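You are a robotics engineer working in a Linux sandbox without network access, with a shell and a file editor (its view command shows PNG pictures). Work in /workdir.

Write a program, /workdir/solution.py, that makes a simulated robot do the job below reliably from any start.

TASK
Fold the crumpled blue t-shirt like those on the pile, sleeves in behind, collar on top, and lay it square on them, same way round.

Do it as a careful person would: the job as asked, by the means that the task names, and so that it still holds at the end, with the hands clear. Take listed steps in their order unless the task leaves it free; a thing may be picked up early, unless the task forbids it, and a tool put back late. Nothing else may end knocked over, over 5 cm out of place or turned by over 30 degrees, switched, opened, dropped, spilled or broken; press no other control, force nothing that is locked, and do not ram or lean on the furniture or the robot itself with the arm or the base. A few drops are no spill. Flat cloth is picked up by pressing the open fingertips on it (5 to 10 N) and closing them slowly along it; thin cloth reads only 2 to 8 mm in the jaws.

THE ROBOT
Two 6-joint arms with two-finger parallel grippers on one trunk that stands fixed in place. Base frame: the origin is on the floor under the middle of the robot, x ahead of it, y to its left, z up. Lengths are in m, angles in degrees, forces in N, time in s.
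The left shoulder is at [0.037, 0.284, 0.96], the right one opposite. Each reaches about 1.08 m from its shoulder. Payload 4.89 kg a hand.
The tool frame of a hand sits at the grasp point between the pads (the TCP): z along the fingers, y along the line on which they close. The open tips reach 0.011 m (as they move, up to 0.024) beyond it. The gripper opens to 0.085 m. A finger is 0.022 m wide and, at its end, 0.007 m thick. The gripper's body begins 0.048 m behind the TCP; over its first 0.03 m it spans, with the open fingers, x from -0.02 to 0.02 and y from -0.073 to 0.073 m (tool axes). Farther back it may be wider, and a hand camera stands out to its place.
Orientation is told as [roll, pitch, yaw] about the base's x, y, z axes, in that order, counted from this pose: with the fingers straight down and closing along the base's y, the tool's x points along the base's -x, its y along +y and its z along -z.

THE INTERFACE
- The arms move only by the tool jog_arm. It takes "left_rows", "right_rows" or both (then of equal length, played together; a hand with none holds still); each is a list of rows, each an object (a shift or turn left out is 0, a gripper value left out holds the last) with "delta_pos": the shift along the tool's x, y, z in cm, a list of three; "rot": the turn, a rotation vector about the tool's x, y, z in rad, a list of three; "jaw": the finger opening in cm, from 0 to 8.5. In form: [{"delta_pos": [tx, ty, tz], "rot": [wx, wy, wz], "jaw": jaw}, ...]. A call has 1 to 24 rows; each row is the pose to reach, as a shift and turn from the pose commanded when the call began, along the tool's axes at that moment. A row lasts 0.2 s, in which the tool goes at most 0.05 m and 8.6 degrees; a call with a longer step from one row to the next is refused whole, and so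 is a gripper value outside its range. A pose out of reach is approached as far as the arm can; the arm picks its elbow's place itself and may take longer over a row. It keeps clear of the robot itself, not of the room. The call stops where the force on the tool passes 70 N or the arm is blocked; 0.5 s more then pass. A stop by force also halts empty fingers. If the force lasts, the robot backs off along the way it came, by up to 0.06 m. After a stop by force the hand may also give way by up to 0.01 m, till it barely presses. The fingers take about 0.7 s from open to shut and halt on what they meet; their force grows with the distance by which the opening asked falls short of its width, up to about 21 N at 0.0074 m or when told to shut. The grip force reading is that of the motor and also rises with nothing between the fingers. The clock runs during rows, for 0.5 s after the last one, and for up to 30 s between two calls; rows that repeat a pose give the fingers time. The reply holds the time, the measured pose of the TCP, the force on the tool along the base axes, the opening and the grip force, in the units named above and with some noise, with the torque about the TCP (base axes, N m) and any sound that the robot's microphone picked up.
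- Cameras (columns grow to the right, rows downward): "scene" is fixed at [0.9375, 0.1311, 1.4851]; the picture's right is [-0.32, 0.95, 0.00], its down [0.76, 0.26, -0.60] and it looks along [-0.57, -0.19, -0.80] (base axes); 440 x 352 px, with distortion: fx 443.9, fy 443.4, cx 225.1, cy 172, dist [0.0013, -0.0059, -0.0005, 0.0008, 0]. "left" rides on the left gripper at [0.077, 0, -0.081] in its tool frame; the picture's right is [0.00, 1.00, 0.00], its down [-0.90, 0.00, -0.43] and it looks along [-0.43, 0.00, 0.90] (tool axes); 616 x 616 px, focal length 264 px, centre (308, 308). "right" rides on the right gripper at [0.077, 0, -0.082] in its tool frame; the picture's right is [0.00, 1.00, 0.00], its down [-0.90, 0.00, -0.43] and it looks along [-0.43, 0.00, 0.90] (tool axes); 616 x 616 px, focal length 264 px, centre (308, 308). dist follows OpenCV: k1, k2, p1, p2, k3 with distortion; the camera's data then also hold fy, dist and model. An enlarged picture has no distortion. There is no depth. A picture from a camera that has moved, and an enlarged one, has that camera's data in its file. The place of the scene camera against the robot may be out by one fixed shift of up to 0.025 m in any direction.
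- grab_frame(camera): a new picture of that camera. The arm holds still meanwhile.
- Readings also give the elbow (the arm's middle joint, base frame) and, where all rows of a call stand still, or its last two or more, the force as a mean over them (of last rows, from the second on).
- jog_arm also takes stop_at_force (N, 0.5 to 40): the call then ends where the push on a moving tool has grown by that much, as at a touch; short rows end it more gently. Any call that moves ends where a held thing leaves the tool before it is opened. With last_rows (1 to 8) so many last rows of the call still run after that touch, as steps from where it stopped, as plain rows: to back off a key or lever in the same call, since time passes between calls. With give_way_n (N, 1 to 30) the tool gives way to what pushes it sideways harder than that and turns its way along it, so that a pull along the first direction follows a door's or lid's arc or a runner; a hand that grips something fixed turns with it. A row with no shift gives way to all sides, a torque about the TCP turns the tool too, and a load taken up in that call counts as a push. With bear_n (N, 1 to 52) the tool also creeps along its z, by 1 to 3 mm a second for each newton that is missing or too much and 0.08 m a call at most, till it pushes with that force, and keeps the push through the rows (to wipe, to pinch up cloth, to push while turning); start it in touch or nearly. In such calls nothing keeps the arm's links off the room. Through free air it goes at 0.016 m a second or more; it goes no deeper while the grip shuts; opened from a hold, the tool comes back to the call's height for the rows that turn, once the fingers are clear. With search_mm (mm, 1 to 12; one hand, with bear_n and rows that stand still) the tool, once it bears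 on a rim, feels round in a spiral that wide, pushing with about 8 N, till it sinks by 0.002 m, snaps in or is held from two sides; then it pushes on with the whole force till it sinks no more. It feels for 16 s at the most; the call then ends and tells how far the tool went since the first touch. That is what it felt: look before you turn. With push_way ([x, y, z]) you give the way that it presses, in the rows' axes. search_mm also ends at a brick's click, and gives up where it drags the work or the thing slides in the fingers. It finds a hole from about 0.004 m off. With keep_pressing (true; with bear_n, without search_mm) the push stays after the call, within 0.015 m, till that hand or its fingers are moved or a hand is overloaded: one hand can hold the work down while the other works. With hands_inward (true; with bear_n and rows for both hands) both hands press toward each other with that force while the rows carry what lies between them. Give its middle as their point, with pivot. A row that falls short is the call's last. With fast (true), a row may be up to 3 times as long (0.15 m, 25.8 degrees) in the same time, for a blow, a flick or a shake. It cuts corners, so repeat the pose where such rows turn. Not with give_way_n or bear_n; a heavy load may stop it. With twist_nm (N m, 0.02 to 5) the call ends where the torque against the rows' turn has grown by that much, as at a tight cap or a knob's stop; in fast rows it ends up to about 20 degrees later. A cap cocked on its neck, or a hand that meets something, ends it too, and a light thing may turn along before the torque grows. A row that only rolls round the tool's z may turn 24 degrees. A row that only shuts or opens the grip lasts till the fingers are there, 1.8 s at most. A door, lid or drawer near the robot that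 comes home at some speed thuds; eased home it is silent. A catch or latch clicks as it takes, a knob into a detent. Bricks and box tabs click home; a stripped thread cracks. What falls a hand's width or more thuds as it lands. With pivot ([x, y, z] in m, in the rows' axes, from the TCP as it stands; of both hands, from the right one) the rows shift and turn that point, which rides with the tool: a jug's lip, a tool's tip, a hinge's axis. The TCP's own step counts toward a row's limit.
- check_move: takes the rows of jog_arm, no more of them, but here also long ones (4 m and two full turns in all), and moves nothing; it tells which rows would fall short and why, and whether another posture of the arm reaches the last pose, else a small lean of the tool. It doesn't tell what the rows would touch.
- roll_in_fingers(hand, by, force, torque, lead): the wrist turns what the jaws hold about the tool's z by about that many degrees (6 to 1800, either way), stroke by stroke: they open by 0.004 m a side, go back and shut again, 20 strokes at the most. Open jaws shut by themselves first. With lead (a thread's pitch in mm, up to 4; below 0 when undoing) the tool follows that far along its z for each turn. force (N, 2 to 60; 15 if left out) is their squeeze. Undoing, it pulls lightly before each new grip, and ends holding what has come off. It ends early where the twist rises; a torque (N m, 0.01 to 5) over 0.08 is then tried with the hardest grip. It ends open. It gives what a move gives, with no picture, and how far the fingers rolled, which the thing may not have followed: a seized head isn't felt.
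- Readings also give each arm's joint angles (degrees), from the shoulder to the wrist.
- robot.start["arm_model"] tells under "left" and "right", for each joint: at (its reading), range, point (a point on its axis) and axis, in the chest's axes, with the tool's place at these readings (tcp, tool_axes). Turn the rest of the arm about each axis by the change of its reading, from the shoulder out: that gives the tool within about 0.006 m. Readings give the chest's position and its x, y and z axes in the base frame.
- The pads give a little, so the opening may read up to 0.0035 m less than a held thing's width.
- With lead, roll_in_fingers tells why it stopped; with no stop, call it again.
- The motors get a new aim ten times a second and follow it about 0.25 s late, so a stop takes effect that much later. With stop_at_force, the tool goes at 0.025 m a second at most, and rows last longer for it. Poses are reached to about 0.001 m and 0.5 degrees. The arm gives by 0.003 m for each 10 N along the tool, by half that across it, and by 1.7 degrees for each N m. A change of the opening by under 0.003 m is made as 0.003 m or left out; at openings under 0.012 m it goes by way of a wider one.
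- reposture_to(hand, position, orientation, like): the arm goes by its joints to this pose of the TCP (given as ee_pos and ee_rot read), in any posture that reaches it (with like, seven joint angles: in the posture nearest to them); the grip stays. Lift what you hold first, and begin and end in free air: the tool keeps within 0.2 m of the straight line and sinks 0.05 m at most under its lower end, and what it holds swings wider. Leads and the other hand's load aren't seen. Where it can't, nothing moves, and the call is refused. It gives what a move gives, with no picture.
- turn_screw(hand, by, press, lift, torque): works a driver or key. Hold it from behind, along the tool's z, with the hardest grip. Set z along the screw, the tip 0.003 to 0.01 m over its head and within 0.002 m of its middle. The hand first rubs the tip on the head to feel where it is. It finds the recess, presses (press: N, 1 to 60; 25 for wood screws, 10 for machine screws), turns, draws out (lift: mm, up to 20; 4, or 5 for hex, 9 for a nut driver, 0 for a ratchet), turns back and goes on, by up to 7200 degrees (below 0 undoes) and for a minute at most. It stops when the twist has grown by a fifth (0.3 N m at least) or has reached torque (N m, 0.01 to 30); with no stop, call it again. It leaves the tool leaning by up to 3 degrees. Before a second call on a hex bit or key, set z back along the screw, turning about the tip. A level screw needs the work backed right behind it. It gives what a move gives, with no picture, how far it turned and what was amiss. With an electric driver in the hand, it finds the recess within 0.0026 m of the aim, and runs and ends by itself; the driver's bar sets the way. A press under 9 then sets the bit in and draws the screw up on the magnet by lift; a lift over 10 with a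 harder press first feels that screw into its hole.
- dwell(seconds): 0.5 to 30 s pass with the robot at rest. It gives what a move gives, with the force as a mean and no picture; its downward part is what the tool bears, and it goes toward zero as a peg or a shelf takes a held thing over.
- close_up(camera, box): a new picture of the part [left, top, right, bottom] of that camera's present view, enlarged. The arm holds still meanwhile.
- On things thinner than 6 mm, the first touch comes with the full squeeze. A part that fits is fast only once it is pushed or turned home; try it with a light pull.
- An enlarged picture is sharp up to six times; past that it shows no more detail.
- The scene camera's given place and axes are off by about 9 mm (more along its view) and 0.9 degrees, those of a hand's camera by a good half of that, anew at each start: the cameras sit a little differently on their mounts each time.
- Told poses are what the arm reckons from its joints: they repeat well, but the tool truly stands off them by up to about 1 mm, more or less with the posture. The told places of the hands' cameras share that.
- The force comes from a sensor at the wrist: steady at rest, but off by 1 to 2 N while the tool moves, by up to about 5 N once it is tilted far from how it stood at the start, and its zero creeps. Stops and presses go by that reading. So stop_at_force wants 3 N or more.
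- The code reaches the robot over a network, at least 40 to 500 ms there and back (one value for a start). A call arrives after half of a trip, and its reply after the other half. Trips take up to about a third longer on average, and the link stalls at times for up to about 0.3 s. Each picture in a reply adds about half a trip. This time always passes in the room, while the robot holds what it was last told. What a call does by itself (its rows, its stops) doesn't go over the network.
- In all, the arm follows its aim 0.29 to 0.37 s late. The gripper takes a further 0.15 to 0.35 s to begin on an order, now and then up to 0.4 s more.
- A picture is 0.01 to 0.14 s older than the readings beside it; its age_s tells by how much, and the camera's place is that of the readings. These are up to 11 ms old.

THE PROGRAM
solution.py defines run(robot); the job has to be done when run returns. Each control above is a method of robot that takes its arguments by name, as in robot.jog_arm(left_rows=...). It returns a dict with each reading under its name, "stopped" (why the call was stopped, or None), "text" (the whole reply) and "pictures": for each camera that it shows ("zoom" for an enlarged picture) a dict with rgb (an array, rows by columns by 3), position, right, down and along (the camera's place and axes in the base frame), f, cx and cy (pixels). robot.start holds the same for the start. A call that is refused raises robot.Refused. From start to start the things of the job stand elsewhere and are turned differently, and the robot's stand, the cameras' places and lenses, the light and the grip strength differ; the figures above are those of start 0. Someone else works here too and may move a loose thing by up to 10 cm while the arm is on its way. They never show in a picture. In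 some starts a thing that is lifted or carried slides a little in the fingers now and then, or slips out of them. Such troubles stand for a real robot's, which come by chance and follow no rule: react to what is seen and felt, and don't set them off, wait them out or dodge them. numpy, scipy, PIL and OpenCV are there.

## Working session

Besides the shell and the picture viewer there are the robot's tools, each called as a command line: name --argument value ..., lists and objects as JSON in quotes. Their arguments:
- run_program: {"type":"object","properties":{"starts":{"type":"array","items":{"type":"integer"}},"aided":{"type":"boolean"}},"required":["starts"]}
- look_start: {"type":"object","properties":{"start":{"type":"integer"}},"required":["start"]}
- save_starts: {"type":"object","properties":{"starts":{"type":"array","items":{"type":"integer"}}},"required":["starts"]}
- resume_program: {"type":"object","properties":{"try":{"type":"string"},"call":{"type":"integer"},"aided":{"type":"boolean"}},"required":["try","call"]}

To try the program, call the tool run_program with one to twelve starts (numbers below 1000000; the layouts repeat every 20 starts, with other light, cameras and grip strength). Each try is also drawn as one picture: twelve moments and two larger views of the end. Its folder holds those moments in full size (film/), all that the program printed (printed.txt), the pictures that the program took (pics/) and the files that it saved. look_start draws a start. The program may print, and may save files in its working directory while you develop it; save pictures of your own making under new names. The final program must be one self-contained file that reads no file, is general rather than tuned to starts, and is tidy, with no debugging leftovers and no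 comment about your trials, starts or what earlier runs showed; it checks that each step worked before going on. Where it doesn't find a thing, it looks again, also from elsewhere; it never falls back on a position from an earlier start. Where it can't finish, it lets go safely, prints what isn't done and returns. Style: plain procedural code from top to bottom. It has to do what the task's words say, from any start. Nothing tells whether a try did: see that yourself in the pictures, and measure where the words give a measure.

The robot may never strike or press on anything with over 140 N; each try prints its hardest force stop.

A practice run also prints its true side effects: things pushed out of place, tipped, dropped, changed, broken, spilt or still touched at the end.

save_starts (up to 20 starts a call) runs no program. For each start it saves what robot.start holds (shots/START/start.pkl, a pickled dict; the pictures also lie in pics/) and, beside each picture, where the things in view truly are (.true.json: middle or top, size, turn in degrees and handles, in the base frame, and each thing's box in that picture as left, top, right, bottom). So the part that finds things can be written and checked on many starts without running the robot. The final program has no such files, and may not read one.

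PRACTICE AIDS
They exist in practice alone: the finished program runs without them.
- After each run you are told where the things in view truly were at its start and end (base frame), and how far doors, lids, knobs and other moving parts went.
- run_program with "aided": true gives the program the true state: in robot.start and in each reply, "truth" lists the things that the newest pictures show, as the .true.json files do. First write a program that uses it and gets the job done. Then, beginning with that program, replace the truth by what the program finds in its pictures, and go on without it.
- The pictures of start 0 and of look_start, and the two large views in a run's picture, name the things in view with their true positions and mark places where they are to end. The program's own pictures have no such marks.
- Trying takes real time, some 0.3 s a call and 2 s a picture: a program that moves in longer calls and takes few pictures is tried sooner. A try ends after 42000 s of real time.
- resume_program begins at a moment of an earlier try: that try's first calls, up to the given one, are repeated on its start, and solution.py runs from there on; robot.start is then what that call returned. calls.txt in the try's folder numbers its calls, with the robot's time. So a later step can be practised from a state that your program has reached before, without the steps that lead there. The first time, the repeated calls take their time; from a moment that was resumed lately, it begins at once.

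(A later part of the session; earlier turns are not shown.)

```bash
cd /workdir && sed -n 1,520p src/main.py
```

```text
"""Fold a crumpled t-shirt onto the pile of folded ones.

The shirt is shaken out by a diagonal until its shoulders lie free. The pile, which stands out of the right
hand's reach, is slid in front of the robot, and the shirt is drawn over it face up. Its lower part and then
its two sides are folded behind, so that it ends on the pile, and the pile is slid back to where it stood.
"""
import cv2
import numpy as np
from scipy import ndimage
from scipy.spatial.transform import Rotation

UP = np.array([0.0, 0.0, 1.0])
HANDS = ('left', 'right')
OTHER = {'left': 'right', 'right': 'left'}
SIDE = {'left': 1, 'right': -1}
TOP, PILE_TOP = 0.74, 0.779                                     # heights of the table and of the pile
state = {}                                                      # the robot, its last reading, and what is known


class Failed(Exception):
    """A step could not be done."""


# ---------------------------------------------------------------- geometry

def at(xy, z):
    return np.append(xy, z)


def way(degrees):
    return np.array([np.cos(np.radians(degrees)), np.sin(np.radians(degrees))])


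def heading(v):
    return float(np.degrees(np.arctan2(v[1], v[0])))


def wrap(degrees, period=360):
    return (degrees + period / 2) % period - period / 2


def spot(frame, u, v):
    """The place u ahead (toward the collar) and v to the left in a frame (origin, heading)."""
    origin, angle = frame
    return origin + np.multiply.outer(u, way(angle)) + np.multiply.outer(v, way(angle + 90))


def local(frame, points):
    return (points - frame[0]) @ np.stack([way(frame[1]), way(frame[1] + 90)], 1)


def box_gap(points, low, high):
    return np.linalg.norm(np.maximum(np.maximum(low - points, points - high), 0), axis=-1)


def aimed(yaw, lean):
    """Tool axes with level jaws, the fingers leaning from straight down toward the heading yaw."""
    angles = np.stack(np.broadcast_arrays(0.0, -np.asarray(lean, float), yaw), -1)
    return Rotation.from_euler('xyz', angles, degrees=True).as_matrix() * [-1, 1, -1]


# ---------------------------------------------------------------- room for the arms

TABLE = np.array([0.41, -0.2, 0.70]), np.array([1.21, 1.0, TOP])
PANEL = np.array([0.455, -0.25, 0]), np.array([1.23, -0.2, 1.30])
STAND = np.array([-0.2, -0.6, 0.0]), np.array([0.17, 0.6, 0.8])
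BASES = {'left': np.array([0.06, 0.42, 0.96]), 'right': np.array([0.06, -0.42, 0.96])}

# An arm is covered by balls from the shoulder to the fingertips: their radii, and the
# extra room that each keeps from the other arm and from the table.
RADII = np.array([0.085] + [0.06] * 5 + [0.045] * 7 + [0.058] * 3 + [0.05, 0.055, 0.045, 0.045] + [0.022] * 4)
BERTH = np.array([0.01] * 3 + [0.022] + [0.01] * 9 + [0.0] * 3 + [0.01] * 6 + [0.024, 0.01])
HEADROOM = np.array([0.012] * 18 + [-0.01] * 5)

# The aims (yaw, lean) that a hand may take.
YAWS, LEANS = (g.ravel() for g in np.meshgrid(np.arange(-180, 180, 10.0), np.arange(-100, 101, 10.0)))
FRAMES = aimed(YAWS, LEANS)


def place(hand):
    return np.array(state['reading'][hand + '_ee_pos'], float)


def axes(hand):
    return Rotation.from_euler('xyz', state['reading'][hand + '_ee_rot'], degrees=True).as_matrix() * [-1, 1, -1]


def aim_of(hand):
    frame = axes(hand)
    yaw = heading(frame[:2, 1]) - 90
    return wrap(yaw), float(np.degrees(np.arctan2(frame[:2, 2] @ way(yaw), -frame[2, 2])))


def posture(hand, tcp, frames):
    """For each tool frame: the balls that cover the arm, its room to its own limits, and the roll of its wrist."""
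    side, base = -SIDE[hand], BASES[hand]
    across, closing, fingers = frames[..., 0], frames[..., 1], frames[..., 2]
    wrist = tcp - 0.242 * fingers
    radius = np.linalg.norm((wrist - base)[:, :2], axis=1)
    swing = np.arctan2(wrist[:, 1] - base[1], wrist[:, 0] - base[0]) - side * np.arcsin(np.minimum(0.134 / radius, 1))
    ahead = np.stack([np.cos(swing), np.sin(swing), 0 * swing], 1)
    inward = side * np.cross(UP, ahead)
    link = np.cross(fingers, side * inward)
    bend = np.linalg.norm(link, axis=1)
    link /= bend[:, None] + 1e-9
    forearm = wrist - 0.1 * link - 0.127 * inward
    out, high = ((forearm - base) * ahead).sum(1), forearm[:, 2] - base[2]
    reach = np.hypot(out, high)
    fold = np.arccos(np.clip((reach ** 2 - 0.425 ** 2 - 0.392 ** 2) / (2 * 0.425 * 0.392), -1, 1))
    rise = np.arctan2(out, high) - np.arctan2(0.392 * np.sin(fold), 0.425 + 0.392 * np.cos(fold))
    elbow = base + 0.425 * (np.sin(rise)[:, None] * ahead + np.cos(rise)[:, None] * UP)
    roll = np.arctan2((link * closing).sum(1), -(link * across).sum(1))
    balls = [base + (elbow - base) * t + 0.138 * inward for t in (0, 0.55, 0.78)]
    balls += [elbow + t * inward for t in (0.165, 0.07, -0.03)]
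    balls += [elbow + (forearm - elbow) * t for t in np.linspace(0.125, 1, 8)]
    balls += [forearm - 0.015 * inward, forearm + 0.06 * inward, wrist - 0.1 * link, wrist]
    balls += [tcp - 0.17 * fingers, tcp - 0.11 * fingers] + [tcp - 0.06 * fingers + s * closing for s in (-0.04, 0.04)]
    balls += [tcp - 0.09 * fingers + 0.075 * across, tcp + 0 * fingers]
    limits = [(0.816 - reach) * 2, (reach - 0.15) / 2, (radius - 0.17) / 2, (bend - 0.3) / 4, (np.radians(168) - abs(roll)) / 4]
    return np.stack(balls), np.min(limits, 0), roll


def body(hand, tcp=None, frame=None):
    """The balls of an arm, as it stands or with the tool at tcp and in that frame."""
    if tcp is None:
        tcp, frame = place(hand), axes(hand)
    return posture(hand, tcp, frame[None])[0][:, 0]


def room(hand, tcp, frames, other):
    """How much room (m) the arm has with the tool at tcp, for each tool frame; other is the other arm's body."""
    balls, limits, _ = posture(hand, np.asarray(tcp, float), frames)
    radii = RADII[:, None]
    apart = np.sqrt(np.abs((balls ** 2).sum(-1)[..., None] + (other ** 2).sum(-1) - 2 * balls @ other.T))
    gaps = [limits, ((apart - RADII - BERTH).min(-1) - radii - BERTH[:, None]).min(0),
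            (box_gap(balls, *PANEL) - radii).min(0), (box_gap(balls, *STAND) - radii)[6:-4].min(0) - 0.03]
    for box in (TABLE, state.get('pile_box', TABLE)):
        gaps.append(((box_gap(balls, *box) - radii)[:-1] - HEADROOM[:, None]).min(0))
    return np.min(gaps, 0)


def crowding(hand, tcp, other):
    return 40 * np.maximum(1 - room(hand, tcp, FRAMES, other) / 0.035, 0) ** 2


def turning(yaw, lean):
    return (wrap(YAWS[:, None] - yaw) ** 2 + (LEANS[:, None] - lean) ** 2) / 900


def stepping(yaw, lean):
    cost = turning(yaw, lean)
    return (cost + 30 * np.maximum(cost - 1.2, 0)).astype('f4')


STEPPING = stepping(YAWS, LEANS)


def plan(hand, points, others, last, like):
    """The hand's aim at each point: turning little, with room, near like and ending at last where these are given."""
    cost, trail, rolled = np.zeros(1), [], posture(hand, place(hand), axes(hand)[None])[2]
    for point, other in zip(points, others):
        roll = posture(hand, point, FRAMES)[2].astype('f4')
        total = (STEPPING if trail else stepping(*aim_of(hand))) + cost.astype('f4')
        total[np.abs(roll[:, None] - rolled) > 2] += 3000
        trail.append(total.argmin(1))
        cost, rolled = total.min(1) + crowding(hand, point, other) + 0.02 * (LEANS / 30) ** 2, roll
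        if like is not None:
            cost = cost + 0.3 * turning(*like)[:, 0]
    if last is not None:
        cost = cost + 5000 * turning(*last)[:, 0]
    chosen = [cost.argmin()]
    for back in reversed(trail[1:]):
        chosen.insert(0, back[chosen[0]])
    aims = [(YAWS[k], LEANS[k]) for k in chosen]
    return aims if last is None else aims[:-1] + [last]


def choose_aims(points, ends, like):
    """Plan the aims of one hand, or of both in turn from several first guesses until the arms have room."""
    count, plans = len(next(iter(points.values()))), []
    for first, lean in (('left', 45), ('right', 80), ('left', 10), ('right', 45)) if len(points) == 2 else ((*points, 0),):
        second, aims = OTHER[first], {}
        bodies = {second: [body(second, p, aimed(heading(p - BASES[second]), lean)) for p in points[second]]
                  if second in points else [body(second)] * count}
        for hand in (first, second, first) if second in points else (first,):
            aims[hand] = plan(hand, points[hand], bodies[OTHER[hand]], ends.get(hand), like.get(hand))
            bodies[hand] = [body(hand, p, aimed(*aim)) for p, aim in zip(points[hand], aims[hand])]
        least = min(room(hand, p, aimed(*aim)[None], other)[0] for hand in aims
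                    for p, aim, other in zip(points[hand], aims[hand], bodies[OTHER[hand]]))
        plans.append((least, aims))
        if least > 0.015:
            break
    least, aims = max(plans, key=lambda p: p[0])
    mark('tight', round(least, 3), len(plans)) if least < 0.01 else None
    if least < -0.003:
        raise Failed('the arms find no way with room')
    return aims


def working_aims(spots):
    """Aims with room for the hands at their spots (hand -> point, heading to close across or None, yaw wished)."""
    costs = {}
    for hand, (point, along, yaw) in spots.items():
        other = body(OTHER[hand]) + (9 if OTHER[hand] in spots else 0)
        costs[hand] = crowding(hand, point, other) + (wrap(YAWS - yaw) / 60) ** 2
        costs[hand] += (LEANS / 60) ** 2 if along is None else (LEANS / 15) ** 2 + (wrap(YAWS - along, 180) / 15) ** 2
    chosen = {hand: cost.argmin() for hand, cost in costs.items()}
    if len(spots) == 2:
        lefts = np.argsort(costs['left'])[:24]
        pairs = np.array([costs['left'][k] + costs['right'] + sum(
            crowding('right', spots['right'][0] + lift * UP, body('left', spots['left'][0] + lift * UP, FRAMES[k]))
            for lift in (0, 0.06)) for k in lefts])
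        chosen = {'left': lefts[pairs.min(1).argmin()], 'right': pairs.min(0).argmin()}
    bodies = {hand: body(hand, spots[hand][0], FRAMES[chosen[hand]]) if hand in spots else body(hand) for hand in HANDS}
    if any(room(hand, spots[hand][0], FRAMES[[k]], bodies[OTHER[hand]])[0] < 0.005 for hand, k in chosen.items()):
        raise Failed('the cloth lies out of reach')
    return {hand: (YAWS[k], LEANS[k]) for hand, k in chosen.items()}


# ---------------------------------------------------------------- moving

def jog(rows, **options):
    """Run rows (hand -> list) and keep the reading; a hand that loses its cloth fails the step."""
    try:
        state['reading'] = state['robot'].jog_arm(**{hand + '_rows': r for hand, r in rows.items()}, **options)
    except state['robot'].Refused as refusal:
        raise Failed(f'a move was refused ({refusal})') from refusal
    trace('jog_arm', state['reading'])
    stopped = state['reading']['stopped'] or ''
    lost = {hand for hand in state['holding'] if 'left the tool' in stopped and hand + ' hand' in stopped}
    state['holding'] -= lost
    if lost:
        raise Failed('the cloth slipped out of the fingers')
    return stopped


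def play(poses, jaw=None, **options):
    """Run the hands through poses (hand -> list of (position, axes)), one pose a row."""
    count = len(next(iter(poses.values())))
    for part in np.array_split(range(count), int(np.ceil(count / 24))):
        rows = {}
        for hand, track in poses.items():
            origin, frame = place(hand), axes(hand)
            rows[hand] = [{'delta_pos': (100 * frame.T @ (track[k][0] - origin)).tolist(),
                           'rot': Rotation.from_matrix(frame.T @ track[k][1]).as_rotvec().tolist()} for k in part]
            if jaw is not None:
                rows[hand][0]['jaw'] = jaw
        if jog(rows, **options) and 'stop_at_force' in options:
            return
        if any(np.linalg.norm(place(hand) - track[part[-1]][0]) > 0.015 for hand, track in poses.items()):
            raise Failed('an arm could not follow its path')


def move(paths, speed=0.24, ends=None, like=None, jaw=None, **options):
    """Move the hands together through their points (hand -> list of positions, equally many), turning them for room."""
    corners = {hand: np.vstack([place(hand), np.array(path, float)]) for hand, path in paths.items()}
    legs = np.max([np.linalg.norm(np.diff(c, axis=0), axis=1) for c in corners.values()], 0)
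    cuts = np.ceil(legs / min(0.08, legs.sum() / (9 if ends else 4) + 1e-4) + 1e-6)
    shares = np.concatenate([[0]] + [i + np.arange(1, n + 1) / n for i, n in enumerate(cuts)])
    points = {hand: resample(shares, np.arange(len(c)), c) for hand, c in corners.items()}
    tracks = {}
    for hand, aims in choose_aims({hand: p[1:] for hand, p in points.items()}, ends or {}, like or {}).items():
        aims = np.array([aim_of(hand)] + aims)
        aims[:, 0] = np.degrees(np.unwrap(np.radians(aims[:, 0])))
        tracks[hand] = np.hstack([points[hand], aims])
    if speed > 0.25:
        options['fast'] = True
    steps = np.array([np.diff(track, axis=0) for track in tracks.values()])
    needs = np.maximum(np.linalg.norm(steps[..., :3], axis=-1) / (0.2 * speed),
                       np.linalg.norm(steps[..., 3:], axis=-1) / (14 if speed > 0.25 else 7.5))
    clock = np.concatenate([[0], np.cumsum(needs.max(0) + 1e-6)])
    ticks = np.linspace(0, clock[-1], int(np.ceil(clock[-1])) + 1)[1:]
    rows = {hand: resample(ticks, clock, track) for hand, track in tracks.items()}
    play({hand: list(zip(r[:, :3], aimed(r[:, 3], r[:, 4]))) for hand, r in rows.items()}, jaw, **options)


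def resample(wanted, given, values):
    return np.stack([np.interp(wanted, given, column) for column in values.T], 1)


def follow(stations, **options):
    """Move both hands through stations (each hand -> position)."""
    move({hand: [station[hand] for station in stations] for hand in HANDS}, **options)


def shift(offsets, speed=0.2):
    """Move the hands straight by their offsets, without turning them."""
    count = max(1, int(np.ceil(max(np.linalg.norm(o) for o in offsets.values()) / (0.2 * speed))))
    play({hand: [(place(hand) + np.array(offset) * (i + 1) / count, axes(hand)) for i in range(count)]
          for hand, offset in offsets.items()})


def grip(hands, opening):
    jog({hand: [{'jaw': opening}] for hand in hands})


def width(hand):
    return state['reading'][hand + '_gripper_width']


def rest_right():
    move({'right': [(0.4, 0.12, 0.98), (0.29, -0.16, 1.08)]}, speed=0.45, like={'right': (20, 0)})


def park_right():
    """Bring the right hand round the near edge of the panel."""
    here = place('right')
    if here[0] > 0.43 and here[1] > -0.38:
        shift({'right': [0, -0.38 - here[1], 0]})
    shift({'right': [0.32 - here[0], 0, 0]})
    move({'right': [(0.28, -0.2, 1.1)]}, speed=0.45, ends={'right': (20, 0)})


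# ---------------------------------------------------------------- seeing

def polyline(corners):
    corners = np.array(corners, float)
    run_up = np.concatenate([[0], np.cumsum(np.linalg.norm(np.diff(corners, axis=0), axis=1))])
    return resample(np.arange(0, run_up[-1], 0.005), run_up, corners)


def mirrored(half):
    return half + [(u, -v) for u, v in reversed(half)]


# Outlines of such a shirt in the frame of its chest print, whose origin is the middle of the line of text.
NECKLINE = [(0.243, 0.135), (0.262, 0.086), (0.278, 0.074), (0.263, 0.055), (0.256, 0.02)]
SHOULDER = polyline([(0.12, 0.33), (0.213, 0.205)] + NECKLINE + [(u, -v) for u, v in NECKLINE[:0:-1]])
YOKE = polyline([(0.02, 0.3), (0.13, 0.35)] + mirrored([(0.213, 0.205)] + NECKLINE))
FOLDED = polyline(mirrored([(-0.085, 0), (-0.085, 0.134), (0.228, 0.139)] + [(u - 0.011, v) for u, v in NECKLINE]))
MIDDLE, PILE_HALF = 0.089, np.array([0.174, 0.136])             # a folded shirt's middle, and half its length and width
TEXT_WIDTH = 0.187

# Pictures are turned into maps of the table on this grid.
CORNER, CELL, CELLS = np.array([0.30, -0.30]), 0.002, (470, 600)
GRID = np.stack(np.meshgrid(*[CORNER[k] + CELL * np.arange(CELLS[k]) for k in (0, 1)], indexing='ij'), -1)
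CLEAR_ROWS = 342                                                # rows of a hand's picture that the open fingers leave free


def look(hand):
    mark('picture')
    return state['robot'].grab_frame(camera=hand)['pictures'][hand]


def view_from(xy, height, lean=0):
    """A picture from the left hand's camera, held over xy."""
    rise = place('left') + np.clip(height - place('left')[2], 0, 0.1) * UP
    move({'left': [rise, (xy[0], xy[1] - 0.077, height)]}, speed=0.45, ends={'left': (-90, lean)}, jaw=8.5)
    return look('left')


def project(picture, points):
    offset = np.asarray(points, float) - picture['position']
    depth = np.maximum(offset @ picture['along'], 1e-3)
    return np.stack([picture['cx'] + picture['f'] * (offset @ picture['right']) / depth,
                     picture['cy'] + picture['f'] * (offset @ picture['down']) / depth], -1)


def pile_corners(margin=0.0):
    return spot(state['pile'], *(np.array([[-1, -1], [-1, 1], [1, 1], [1, -1]]) * (PILE_HALF + margin)).T)


def note_pile(frame):
    state['pile'] = frame
    state['pile_box'] = at(pile_corners().min(0), TOP), at(pile_corners().max(0), PILE_TOP)


def survey(picture, height, without_pile=False):
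    """Maps of the level at that height: where there is blue cloth, and where its white print is."""
    free = np.zeros(picture['rgb'].shape[:2], 'u1')
    free[:CLEAR_ROWS] = 1
    if without_pile:
        prism = [at(p, z) for p in pile_corners(0.02) for z in (TOP, PILE_TOP)]
        cv2.fillConvexPoly(free, cv2.convexHull(project(picture, prism).round().astype('i4')), 0)
    pixel = project(picture, np.dstack([GRID, np.full(CELLS, height)])).astype('f4')
    free = cv2.remap(free, pixel[..., 0], pixel[..., 1], cv2.INTER_NEAREST) > 0
    free &= (GRID[..., 1] > TABLE[0][1]) & (GRID[..., 0] < 1.2)
    sharp = cv2.remap(picture['rgb'].astype('f4'), pixel[..., 0], pixel[..., 1], cv2.INTER_LINEAR)
    light = np.log(cv2.GaussianBlur(sharp, (0, 0), 1.0) + 4)
    blue = (light[..., 2] - light[..., 1] > 0.06) & (light[..., 2] - light[..., 0] > 0.22) & free
    blue = cv2.morphologyEx(blue.astype('u1'), cv2.MORPH_OPEN, np.ones((2, 2), 'u1')) > 0
    if blue.sum() < 300:
        return np.zeros((2, *CELLS), bool)
    white = (sharp[..., 0] > 1.75 * np.median(sharp[blue, 0]) + 10) & (light[..., 2] - light[..., 1] > -0.1)
    white &= ndimage.binary_fill_holes(ndimage.binary_closing(blue, iterations=8)) & free
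    return ndimage.binary_fill_holes(blue | ndimage.binary_dilation(white)), white


def pieces(mask):
    """The connected parts of a map, the largest first."""
    _, labels, stats, _ = cv2.connectedComponentsWithStats(mask.astype('u1'))
    return [labels == 1 + k for k in np.argsort(-stats[1:, 4]) if stats[1 + k, 4] > 300]


def covered(mask, points):
    cell = np.clip(((points - CORNER) / CELL).round().astype(int), 0, np.array(CELLS) - 1)
    return mask[cell[..., 0], cell[..., 1]]


def edge_along(mask, start, direction, reach):
    """How far the mask goes on from start in that direction, up to reach."""
    steps = np.arange(0, reach, 0.001)
    inside = covered(mask, start + steps[:, None] * direction)
    return reach if inside.all() else steps[np.argmin(inside)]


def tip_toward(points, direction):
    """Where to pinch the point of the cloth that lies farthest that way, and which way it points."""
    tip = points[np.argmax(points @ direction)]
    near = np.linalg.norm(points - tip, axis=1)
    return points[near < 0.03].mean(0), heading(tip - points[near < 0.05].mean(0))


def read_print(white):
    """The frame of a chest print (a line of text under an emblem) and how much of its width and height shows."""
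    points = GRID[white]
    if len(points) < 120:
        return None
    angles = np.arange(-90, 90, 0.5)
    rows = points @ way(angles)
    counts = np.stack([np.histogram(r - r.mean(), np.arange(-0.3, 0.3, 0.002))[0] for r in rows.T]).astype(float)
    bands = ndimage.uniform_filter1d(counts, 9, axis=1)
    near = np.abs(wrap(angles - angles[bands.max(1).argmax()], 180)) < 8
    best = np.argmax((ndimage.gaussian_filter1d(counts, 1, axis=1) ** 2).sum(1) * near)
    angle, level = angles[best], rows[:, best].mean() - 0.299 + 0.002 * bands[best].argmax()
    text = np.abs(rows[:, best] - level) < 0.016
    if text.all() or not text.any():
        return None
    if np.median(rows[~text, best]) < level:
        angle = wrap(angle + 180)
    uv = local((np.zeros(2), angle), points)
    low, high = np.percentile(uv[text, 1], [0.5, 99.5])
    middle, top = uv[text, 0].mean(), np.percentile(uv[~text, 0], 99)
    across = (low + high) / 2 if high - low > TEXT_WIDTH - 0.008 else high - TEXT_WIDTH / 2
    return {'frame': (spot((np.zeros(2), angle), middle, across), angle), 'width': high - low, 'height': top - middle}


def prints(white):
    """The chest prints on a map, the largest first."""
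    if not white.any():
        return []
    found = [read_print(white & near) for near in pieces(ndimage.distance_transform_edt(~white) < 17)]
    return [label for label in found if label]


def fit_outline(mask, shape, frame, reach, turn):
    """Lay the points shape (u, v) on the outline of mask, near frame: the best frame and its mean miss."""
    gaps = np.minimum(np.abs(ndimage.distance_transform_edt(mask) - ndimage.distance_transform_edt(~mask)) * CELL, 0.02)
    for step in (0.005, 0.001):
        offsets = np.stack(np.meshgrid(*[np.arange(-reach, reach + 1e-6, step)] * 2), -1).reshape(-1, 2)
        fits = [(covered(gaps, spot((frame[0], angle), *shape.T) + offsets[:, None]).mean(1), angle)
                for angle in frame[1] + np.linspace(-turn, turn, 13)]
        misses, angle = min(fits, key=lambda fit: fit[0].min())
        frame, reach, turn = (frame[0] + offsets[misses.argmin()], angle), 0.006, turn / 5
    return frame, misses.min()


def find_pile():
    """Measure the middle and the heading of the bare pile by its print and outline, from straight above it."""
    guess, worst = (state['pile'][0], 0.012) if 'pile' in state else (np.array([0.72, 0.55]), 0.009)
    for offset, height in (((0, 0), 1.22), ((0, 0), 1.4), ((0.1, 0.2), 1.35), ((0, -0.2), 1.35)):
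        over = guess + offset
        for _ in range(2):
            cloth, white = survey(view_from(over, height), PILE_TOP)
            fits = [fit_outline(cloth, FOLDED, label['frame'], 0.015, 4) for label in prints(white)]
            mark('pile', [(np.round(spot(f, MIDDLE, 0), 3), round(f[1], 1), round(miss, 4)) for f, miss in fits])
            frames = [(spot(frame, MIDDLE, 0), frame[1]) for frame, miss in fits if miss < worst]
            if not frames:
                break
            frame = min(frames, key=lambda f: np.linalg.norm(f[0] - guess))
            if np.abs(frame[0] - over).max() < 0.08:
                return note_pile(frame)
            over, height = frame[0], 1.22
    raise Failed('the pile is not to be found')


def find_stack():
    """Measure the middle and the heading of the pile with the folded shirt on it."""
    for height in (1.25, 1.4):
        stack = pieces(survey(view_from(state['pile'][0], height), PILE_TOP + 0.005)[0])
        if stack:
            middle, size, angle = cv2.minAreaRect(GRID[stack[0]].astype('f4'))
            mark('stack', np.round(middle, 3), round(wrap(angle, 90), 1), np.round(sorted(size), 3))
            return note_pile((np.array(middle), state['pile'][1] + wrap(angle - state['pile'][1], 90)))
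    raise Failed('the pile is not to be found')


def find_cloth():
    """The maps of the shirt and of its print, seen from above the free part of the table."""
    for over, height, lean in (((0.68, 0.24), 1.28, 11), ((0.72, 0.4), 1.45, 0), ((0.72, 0.75), 1.45, 0)):
        cloth, white = survey(view_from(over, height, lean), TOP + 0.006, without_pile=True)
        if pieces(cloth):
            return pieces(cloth)[0], white & pieces(cloth)[0]
    raise Failed('the shirt is not to be found')


def find_front(level):
    """A picture of the shirt on the pile and the frame of its print, which has to lie flat and in line with the pile."""
    for height in (0.48, 0.6):
        picture = view_from(spot(state['pile'], -0.02, -0.02), PILE_TOP + height)
        labels = [label for label in prints(survey(picture, level)[1]) if label['width'] > 0.08]
        if labels:
            break
    else:
        raise Failed('the front of the shirt does not show')
    frame = labels[0]['frame']
    mark('front', np.round(local(state['pile'], frame[0]), 3), round(frame[1] - state['pile'][1], 1), round(labels[0]['width'], 3), round(labels[0]['height'], 3))
    mark('shape', shape())
    if labels[0]['width'] < 0.15 or labels[0]['height'] < 0.1 or abs(wrap(frame[1] - state['pile'][1])) > 15:
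        raise Failed('the front of the shirt lies rumpled or askew')
    return picture, frame


# ---------------------------------------------------------------- handling cloth

TIP = 0.0235                                                    # how far the shut fingertips reach beyond the TCP


def ground(xy, margin=0.0):
    """The height of the table or the pile at xy."""
```

```bash
cd /workdir && sed -n 520,900p src/main.py
```

```text
    """The height of the table or the pile at xy."""
    return PILE_TOP if (np.abs(local(state['pile'], xy)) < PILE_HALF + margin).all() else TOP


def gather(hands, opening, press):
    """Press the open fingertips on the cloth, close them slowly along it, and see to a firm grip."""
    jaws = [*np.linspace(opening, 0.6, 5).tolist(), 0.6]
    jog({hand: [{'delta_pos': (-100 * press * axes(hand)[2]).tolist(), 'jaw': jaw} for jaw in jaws] for hand in hands})
    grip(hands, 0)
    for _ in range(3):
        mark('grip', *[(hand, width(hand), state['reading'][hand + '_gripper_force'], state['reading'][hand + '_force'][2]) for hand in hands])
        weak = [hand for hand in hands if state['reading'][hand + '_gripper_force'] < 17]
        if not weak:
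            break
        jog({hand: [{'jaw': min(8.5, 100 * width(hand) + 0.42)}] for hand in weak})
        grip(weak, 0)


def pinch(spots, opening=3.5, press=0.002, depth=0.0, enough=None):
    """Pinch up the cloth at the spots (hand -> xy, heading that the jaws close across, yaw wished).

    A hand that catches nothing, or less than enough (hand -> thickness), tries again wider and harder.
    """
    aims = working_aims({hand: (at(xy, ground(xy) + 0.025), along, yaw) for hand, (xy, along, yaw) in spots.items()})
    frames = {hand: aimed(*aim) for hand, aim in aims.items()}
    touch = {hand: at(spots[hand][0], TOP) - TIP * f[:, 2] + 0.011 * abs(f[2, 0]) * UP for hand, f in frames.items()}
    above = {hand: ground(xy, 0.08) - TOP + depth + 0.012 for hand, (xy, _, _) in spots.items()}
    paths = {hand: [p + (above[hand] + 0.06) * UP, p + above[hand] * UP] for hand, p in touch.items()}
    if 'right' in spots and place('right')[0] < 0.35:
        for hand, p in touch.items():
            paths[hand].insert(0, (0.42, max(p[1], 0.1), 0.98) if hand == 'right' else (place(hand) + p) / 2 + 0.05 * UP)
    move(paths, speed=0.4, ends=aims, like=aims, jaw=opening)
    hands = list(spots)
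    for again in (True, True, False):
        for hand in hands:
            heights = np.arange(place(hand)[2] - touch[hand][2] - 0.004, -0.0101, -0.004)
            play({hand: [(touch[hand] + height * UP, frames[hand]) for height in heights]}, stop_at_force=4)
            mark('pinch', hand, np.round(spots[hand][0], 3), aims[hand], 'z %.4f' % (place(hand)[2] - touch[hand][2]))
        gather(hands, opening, press)
        shift({hand: 0.014 * UP for hand in hands}, speed=0.07)
        mark('held', *[(hand, width(hand), state['reading'][hand + '_gripper_force']) for hand in hands])
        least = {hand: (enough or {}).get(hand, 0.0016) if again else 0.0005 for hand in hands}
        state['holding'] |= {hand for hand in hands if least[hand] < width(hand) < 0.025}
        hands = [hand for hand in hands if hand not in state['holding']]
        if not hands:
            return
        opening, press = opening + 0.7, press + 0.001
        grip(hands, opening)
    raise Failed('the fingers caught no cloth')


def release(*hands):
    state['holding'] -= set(hands)
    grip(hands, 2.5)
    shift({hand: 0.06 * UP - 0.015 * axes(hand)[:, 2] for hand in hands}, speed=0.24)


def span_now():
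    return np.linalg.norm(place('left') - place('right'))


def stretch(limit):
    """Draw the right hand away from the left until the cloth is taut; the distance between the hands then."""
    move({'right': [place('left') + (place('right') - place('left')) * limit / span_now()]}, speed=0.1, stop_at_force=3)
    mark('span', round(span_now(), 3), kind('left'), kind('right'))
    return span_now()


def set_down(tips, aims):
    """Places of the hands with these aims that bring the shut fingertips to tips."""
    return {hand: tips[hand] - TIP * aimed(*aims[hand])[:, 2] for hand in tips}


# ---------------------------------------------------------------- sliding the pile

WORKPLACE = np.array([0.612, 0.33]), 2.0                        # where both hands reach all of the pile


def push_pile(axis, distance, turn, stoop):
    """Push the pile at its foot with the open left fingers, along its length (axis 0) or width (1), turning it on the way."""
    origin, angle = state['pile']
    course = angle + 90 * axis + 180 * (distance < 0)
    aside = np.clip(-0.029 * np.radians(turn) / abs(distance), -0.07, 0.07)
    shares = np.linspace(0, 1, 1 + int(np.ceil(max(abs(distance) / 0.015, abs(turn) / 3))))
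    frames = [(origin + share * abs(distance) * way(course + turn / 2), course + share * turn) for share in shares]
    path = np.array([at(spot(frame, -PILE_HALF[axis] - 0.017, aside), TOP + 0.019) for frame in frames])
    back = at(-0.03 * way(course), 0)
    flips, stoops = (g.ravel() for g in np.meshgrid([0, 180], np.arange(-30, 31, 10)))
    leans = np.where(flips, -stoops, stoops)
    rooms = np.min([room('left', p, aimed(frame[1] + flips, leans), body('right')) for p, frame in
                    ((path[0] + back, frames[0]), (path[0] + 0.06 * UP, frames[0]), (path[-1], frames[-1]))], 0)
    best = np.argmax(1000 * np.minimum(rooms, 0.012) - (stoops - stoop) ** 2 / 400 - abs(wrap(course + flips + 60)) / 200)
    aim = course + flips[best], leans[best]
    mark('push', axis, round(distance, 3), round(turn, 1), np.round(aim), round(rooms[best], 3))
    if rooms[best] < 0:
        raise Failed('the pile lies out of reach')
    move({'left': [path[0] + back + z * UP for z in (0.14, 0.07)]}, speed=0.45, ends={'left': aim}, like={'left': aim}, jaw=8.5)
    poses = [(path[0] + share * back + z * UP, aimed(*aim)) for share, z in ((1, 0.035), (1, 0.012), (1, 0), (0.5, 0))]
    poses += [(p, aimed(frame[1] + flips[best], leans[best])) for p, frame in zip(path, frames)]
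    poses += [(path[-1] + share * back + z * UP, poses[-1][1]) for share, z in ((0, 0), (0.5, 0), (1, 0), (1, 0.03), (1, 0.07))]
    note_pile((frames[-1][0], angle + turn))
    play({'left': poses})


def slide_pile(goal, find, order, stoop, near_enough):
    """Push the pile to the goal frame, along its axes in that order, looking after each push."""
    for _ in range(7):
        error, turn = local(state['pile'], goal[0]), wrap(goal[1] - state['pile'][1])
        off = [axis for axis in order if abs(error[axis]) > near_enough]
        if not off:
            return
        distance = error[off[0]]
        turn = np.clip(turn * abs(distance) / np.abs(error).sum(), -120 * abs(distance), 120 * abs(distance))
        holding = set(state['holding'])
        try:
            push_pile(off[0], distance, turn, stoop)
        except Failed:
            if state['holding'] != holding:
                raise
        find()
    raise Failed('the pile does not slide to its place')


def return_pile(find):
    """Slide the pile back to where it stood."""
    if 'home' in state:
        find()
        slide_pile(state['home'], find, (0, 1), 20, 0.022)
        del state['home']


# ---------------------------------------------------------------- shaking the shirt out

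def carry(lefts, rights, span, **options):
    """Move the left hand through its points and the right through its (y, z), span away and nearer to the robot."""
    lefts, rights = np.array(lefts, float), np.array(rights, float)
    x = lefts[:, 0] - np.sqrt(np.maximum(span ** 2 - ((lefts[:, 1:] - rights) ** 2).sum(1), 0.01))
    move({'left': lefts, 'right': np.c_[x, rights]}, like={'left': (-25, 35), 'right': (55, 45)}, **options)


def take_diagonal(xy, along):
    """Hang the shirt from the left hand's pinch at xy, and take the point that hangs lowest with the right."""
    pinch({'left': (xy, along, -30)}, opening=3, press=0.0015)
    move({'left': [(0.6, 0.16, 1.2), (0.52, 0.18, 1.56)], 'right': [place('right'), (0.3, -0.22, 1.12)]}, speed=0.32)
    move({'left': [(0.64, 0.2, 1.41), (0.97, 0.27, 1.02)], 'right': [place('right'), (0.42, 0.1, 1.1)]}, ends={'right': (30, 15)})
    tail = pieces(survey(look('right'), TOP + 0.006, without_pile=True)[0])
    if not tail:
        move({'right': [(0.5, 0.1, 1.12)]}, ends={'right': (30, 40)})
        tail = pieces(survey(look('right'), TOP + 0.006, without_pile=True)[0])
    if not tail:
        raise Failed('the end of the hanging shirt is not to be seen')
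    pinch({'right': (*tip_toward(GRID[tail[0]], way(205)), 40)}, press=0.0015)


def lay_diagonal():
    """Stretch the shirt between the hands and draw it onto the table, so that its shoulders lie free."""
    carry([(0.96, 0.3, 1.08), (0.94, 0.38, 1.2)], [(0.13, 0.95), (0.14, 1.18)], min(0.6, span_now() + 0.04), speed=0.32)
    span = stretch(0.78) - 0.02
    far = 0.975 - 0.7 * max(0, 0.73 - span)
    carry([(0.92, 0.58, 1.3)], [(0.26, 1.28)], span)
    carry([(far - 0.015, 0.29, 1.1), (far, -0.07, 0.795)], [(0.08, 1.08), (-0.11, 0.88)], span, speed=0.3)
    release(*HANDS)


def spread():
    """Shake the shirt out until it lies face down with its shoulders free: its heading, and the near and the far shoulder."""
    cloth, direction = find_cloth()[0], 100
    for _ in range(5):
        points = GRID[cloth & (np.linalg.norm(GRID - BASES['left'][:2], axis=-1) < 1.04) & (GRID[..., 1] > -0.14)]
        if not len(points) or state['reading']['time_s'] > LAST_CALL:
            break
        take_diagonal(*tip_toward(points, way(direction)))
        lay_diagonal()
        cloth, white = find_cloth()
        frame = fit_outline(cloth, YOKE, (np.array([0.675, -0.02]), 48.0), 0.08, 10)[0]
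        frame, miss = fit_outline(cloth, SHOULDER, frame, 0.01, 3)
        mark('shoulder', np.round(frame[0], 3), round(frame[1], 1), round(miss, 4), white.sum())
        face_down, ahead = white.sum() < 100, way(frame[1])
        inner = spot(frame, 0.14, np.array([0.19, -0.18]))
        if face_down and miss < 0.0075 and covered(cloth, inner).all() and inner[1][0] < 0.96:
            return frame[1], *[p + (edge_along(cloth, p, ahead, 0.095) - 0.018) * ahead for p in inner]
        direction = -20 if face_down and miss < 0.009 else 100
    raise Failed('the shirt does not come to lie open')


# ---------------------------------------------------------------- folding

CROSS = -0.08                                                   # the cross fold, in the frame of the print
NEAR = -0.166                                                   # where it is laid, in the frame of the pile

# For each side: how far its fold lies from the middle of the print, and in the frame of the
# pile, how far ahead the left hand takes it and how far out it is laid.
SIDE_FOLDS = {'left': (0.125, 0.105, 0.133), 'right': (0.152, 0.08, 0.128)}
CROSS_PINCH, TUCK_PINCH = (4.5, 0.003), (5.5, 0.005)


def take_shoulders(angle, near, far):
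    """Take the near shoulder aside with the right hand, bring the pile up, and take the far shoulder with the left."""
    aside = at(far + 0.335 * way(179), 0.895)
    aims = working_aims({'left': (at(far, TOP + 0.025), angle + 105, -40), 'right': (aside, None, 0)})
    pinch({'right': (near, angle + 75, -40)})
    move({'right': [place('right') + 0.05 * UP, aside]}, ends={'right': aims['right']})
    find_pile()
    state.setdefault('home', state['pile'])
    slide_pile(WORKPLACE, find_pile, (1, 0), 0, 0.022)
    pinch({'left': (far, angle + 105, -40)})


def abreast(x, z, span):
    """Places of the hands side by side, in line with the pile."""
    return {hand: np.array([x, state['pile'][0][1] + SIDE[hand] * span / 2, z]) for hand in HANDS}


def lay_front():
    """Hang the shirt by its shoulders before the table and draw it over the pile, face up."""
    like = {'left': (100, 0), 'right': (60, 30)}
    turn = [{'left': (0.88, 0.06, 1.12), 'right': (0.57, 0.08, 1.12)}, {'left': (0.79, 0.34, 1.42), 'right': (0.54, 0.14, 1.42)}]
    follow(turn + [abreast(0.48, 1.42, 0.33), abreast(0.34, 1.34, 0.33)], speed=0.3, like=like)
    span = stretch(0.45) - 0.01
    sweep = [abreast(x, z, span - 0.02) for x, z in ((0.345, 1.12), (0.55, 0.925), (0.72, 0.845))]
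    follow(sweep + [abreast(0.762, 0.815, span)], like=like)
    release(*HANDS)
    rest_right()


def take_cross():
    """Take both ends of the cross fold, where they lie on the table beside the pile."""
    picture, frame = find_front(PILE_TOP + 0.004)
    ahead, across = local(state['pile'], spot(frame, CROSS, 0))
    if not -0.16 < ahead < -0.04 or abs(across) > 0.06:
        raise Failed('the shirt does not lie over the middle of the pile')
    cloth, spots = survey(picture, TOP + 0.006)[0], {}
    for hand, side in SIDE.items():
        edge = 0.08 + edge_along(cloth, spot(frame, CROSS + 0.015, side * 0.08), way(frame[1] + 90 * side), 0.145)
        clear = PILE_HALF[1] + 0.032 - side * across
        mark('side', round(edge, 3), round(clear, 3))
        spots[hand] = spot(frame, CROSS, side * max(edge - 0.02, clear)), frame[1] + 90, -90 if hand == 'left' else 70
    pinch(spots, *CROSS_PINCH, enough={'left': 0.0026, 'right': 0.002})


def lay_cross():
    """Hang the shirt by its cross fold and lay it on the pile, over its own lower part."""
    taken = {hand: aim_of(hand) for hand in HANDS}

    def places(u, z, span):
        return {hand: at(spot(state['pile'], NEAR + u, SIDE[hand] * span / 2 - 0.035), PILE_TOP + z) for hand in HANDS}

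    lifts = [{hand: place(hand) + offset for hand in HANDS} for offset in ((0.01, 0, 0.06), (0.1, 0, 0.24))]
    follow(lifts + [places(0.2, 0.41, span_now())], like=taken)
    span = stretch(span_now() + 0.08) - 0.01
    aims = working_aims({hand: (p, taken[hand][0], taken[hand][0]) for hand, p in places(0, 0.04, span).items()})
    sweep = [places(u, z, span) for u, z in ((0.365, 0.39), (0.365, 0.345), (0.06, 0.055))]
    follow(sweep + [set_down(places(0, 0.008, span), aims)], speed=0.18, ends=aims, like=taken)
    release(*HANDS)
    rest_right()


def tuck(name, frame):
    """Lift the shirt along the fold line of that side and lay it down again, so that the side comes to lie behind."""
    pile, side, (fold, far, edge) = state['pile'], SIDE[name], SIDE_FOLDS[name]
    stations = {'left': far, 'right': NEAR + 0.014}
    frame = frame[0], (frame[1] + pile[1]) / 2
    lines = np.clip(local(pile, spot(frame, np.array(list(stations.values())) + MIDDLE, side * fold))[:, 1], -0.122, 0.122)
    pinch({hand: (spot(pile, stations[hand], line), pile[1], 0) for hand, line in zip(HANDS, lines)},
          *TUCK_PINCH, depth=0.012, enough={'left': 0.004})
    taken = {hand: aim_of(hand) for hand in HANDS}

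    def tips(inward, z):
        return {hand: at(spot(pile, u + 0.006, side * (edge - inward)), PILE_TOP + z) for hand, u in stations.items()}

    def aims_at(points):
        return working_aims({hand: (p + TIP * UP, pile[1], taken[hand][0]) for hand, p in points.items()})

    lifted, laid = tips(0.22 + 0.02 * side, 0.18), tips(0, 0.011)
    high, low = aims_at(lifted), aims_at(laid)
    follow([set_down(lifted, high)], speed=0.2, ends=high, like=taken)
    follow([set_down(tips(0.03, 0.025), low), set_down(laid, low)], speed=0.14, ends=low, like=taken)
    release(*HANDS)
    rest_right()


def check_packet():
    """What is amiss with the folded shirt on the pile, or None."""
    picture, frame = find_front(PILE_TOP + 0.012)
    points = local(state['pile'], GRID[pieces(survey(picture, PILE_TOP + 0.005)[0])[0]])
    ahead, across = local(state['pile'], frame[0])
    if abs(ahead + MIDDLE) > 0.03 or abs(across) > 0.03:
        return 'the shirt is not folded about its middle'
    if (np.abs(points).max(0) > PILE_HALF + 0.032).any():
        return 'the shirt juts over the pile'
    for side in SIDE.values():
        edge = [(side * points[np.abs(points[:, 0] - u) < 0.003, 1]).max(initial=0) for u in np.arange(-0.13, 0.13, 0.004)]
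        mark('edge', side, round(np.median(edge), 3), round(max(edge), 3))
        if max(edge) - np.median(edge) > 0.012:
            return 'a corner sticks out of the folded shirt'
    return None


def fold_shirt():
    """Do the job up to the folded shirt on the pile; what is then amiss, or None."""
    take_shoulders(*spread())
    lay_front()
    take_cross()
    lay_cross()
    for name in HANDS:
        tuck(name, find_front(PILE_TOP + 0.008)[1])
    return check_packet()


# ---------------------------------------------------------------- starting over

LAST_START, LAST_CALL = 900, 1200                               # times (s) after which no new attempt or shake begins


def clear_hands():
    """Lift the hands, and bring those that hold nothing out of the way."""
    free = [hand for hand in HANDS if hand != min(state['holding'], default=None)]
    state['holding'] -= set(free)
    grip(free, 4)
    move({hand: [place(hand) + np.clip(1.0 - place(hand)[2], 0.01, 0.1) * UP] for hand in HANDS})
    if 'right' in free:
        rest_right()
    if 'left' in free:
        move({'left': [(0.6, 0.5, 1.25)]}, speed=0.45)


def put_aside():
    """Lay the shirt in the free corner of the table, from the hand that holds it or else from the pile."""
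    clear_hands()
    if 'home' in state and not state['holding']:
        pinch({'left': (spot(state['pile'], 0.12, -0.05), state['pile'][1], 0)}, depth=0.03)
    if 'left' in state['holding']:
        move({'left': [(0.52, 0.18, 1.55), (0.68, 0.02, 1.36), (0.92, -0.05, 0.84)]}, speed=0.3)
        release('left')
    if 'right' in state['holding']:
        move({'right': [(0.45, 0.08, 1.45), (0.58, 0.02, 1.4), (0.64, 0.02, 0.87)]}, speed=0.3)
        release('right')
        rest_right()


def start_over():
    """Get the shirt off the pile and out of the hands, and the pile back to its place."""
    try:
        put_aside()
    except Failed:
        clear_hands()
        if state['holding']:
            raise
    return_pile(find_pile)


def run(robot):
    state.clear()
    state.update(robot=robot, reading=robot.start, holding=set())
    for attempt in range(6):
        folded = False
        try:
            if 'pile' in state:
                start_over()
            else:
                park_right()
                find_pile()
            amiss = fold_shirt()
            folded = True
        except Failed as failure:
            amiss = str(failure)
        if not amiss or state['reading']['time_s'] > LAST_START:
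            break
        print(f'Attempt {attempt + 1} fell short: {amiss}.')
    try:
        if folded:
            return_pile(find_stack)
        elif 'pile' in state:
            start_over()
    except Failed as failure:
        print(f'The pile may not be back in its place: {failure}.')
        state['holding'].clear()
        grip(HANDS, 8.5)
    print(f'The shirt is not neatly folded: {amiss}.' if amiss else 'The shirt lies folded on the pile.')
```

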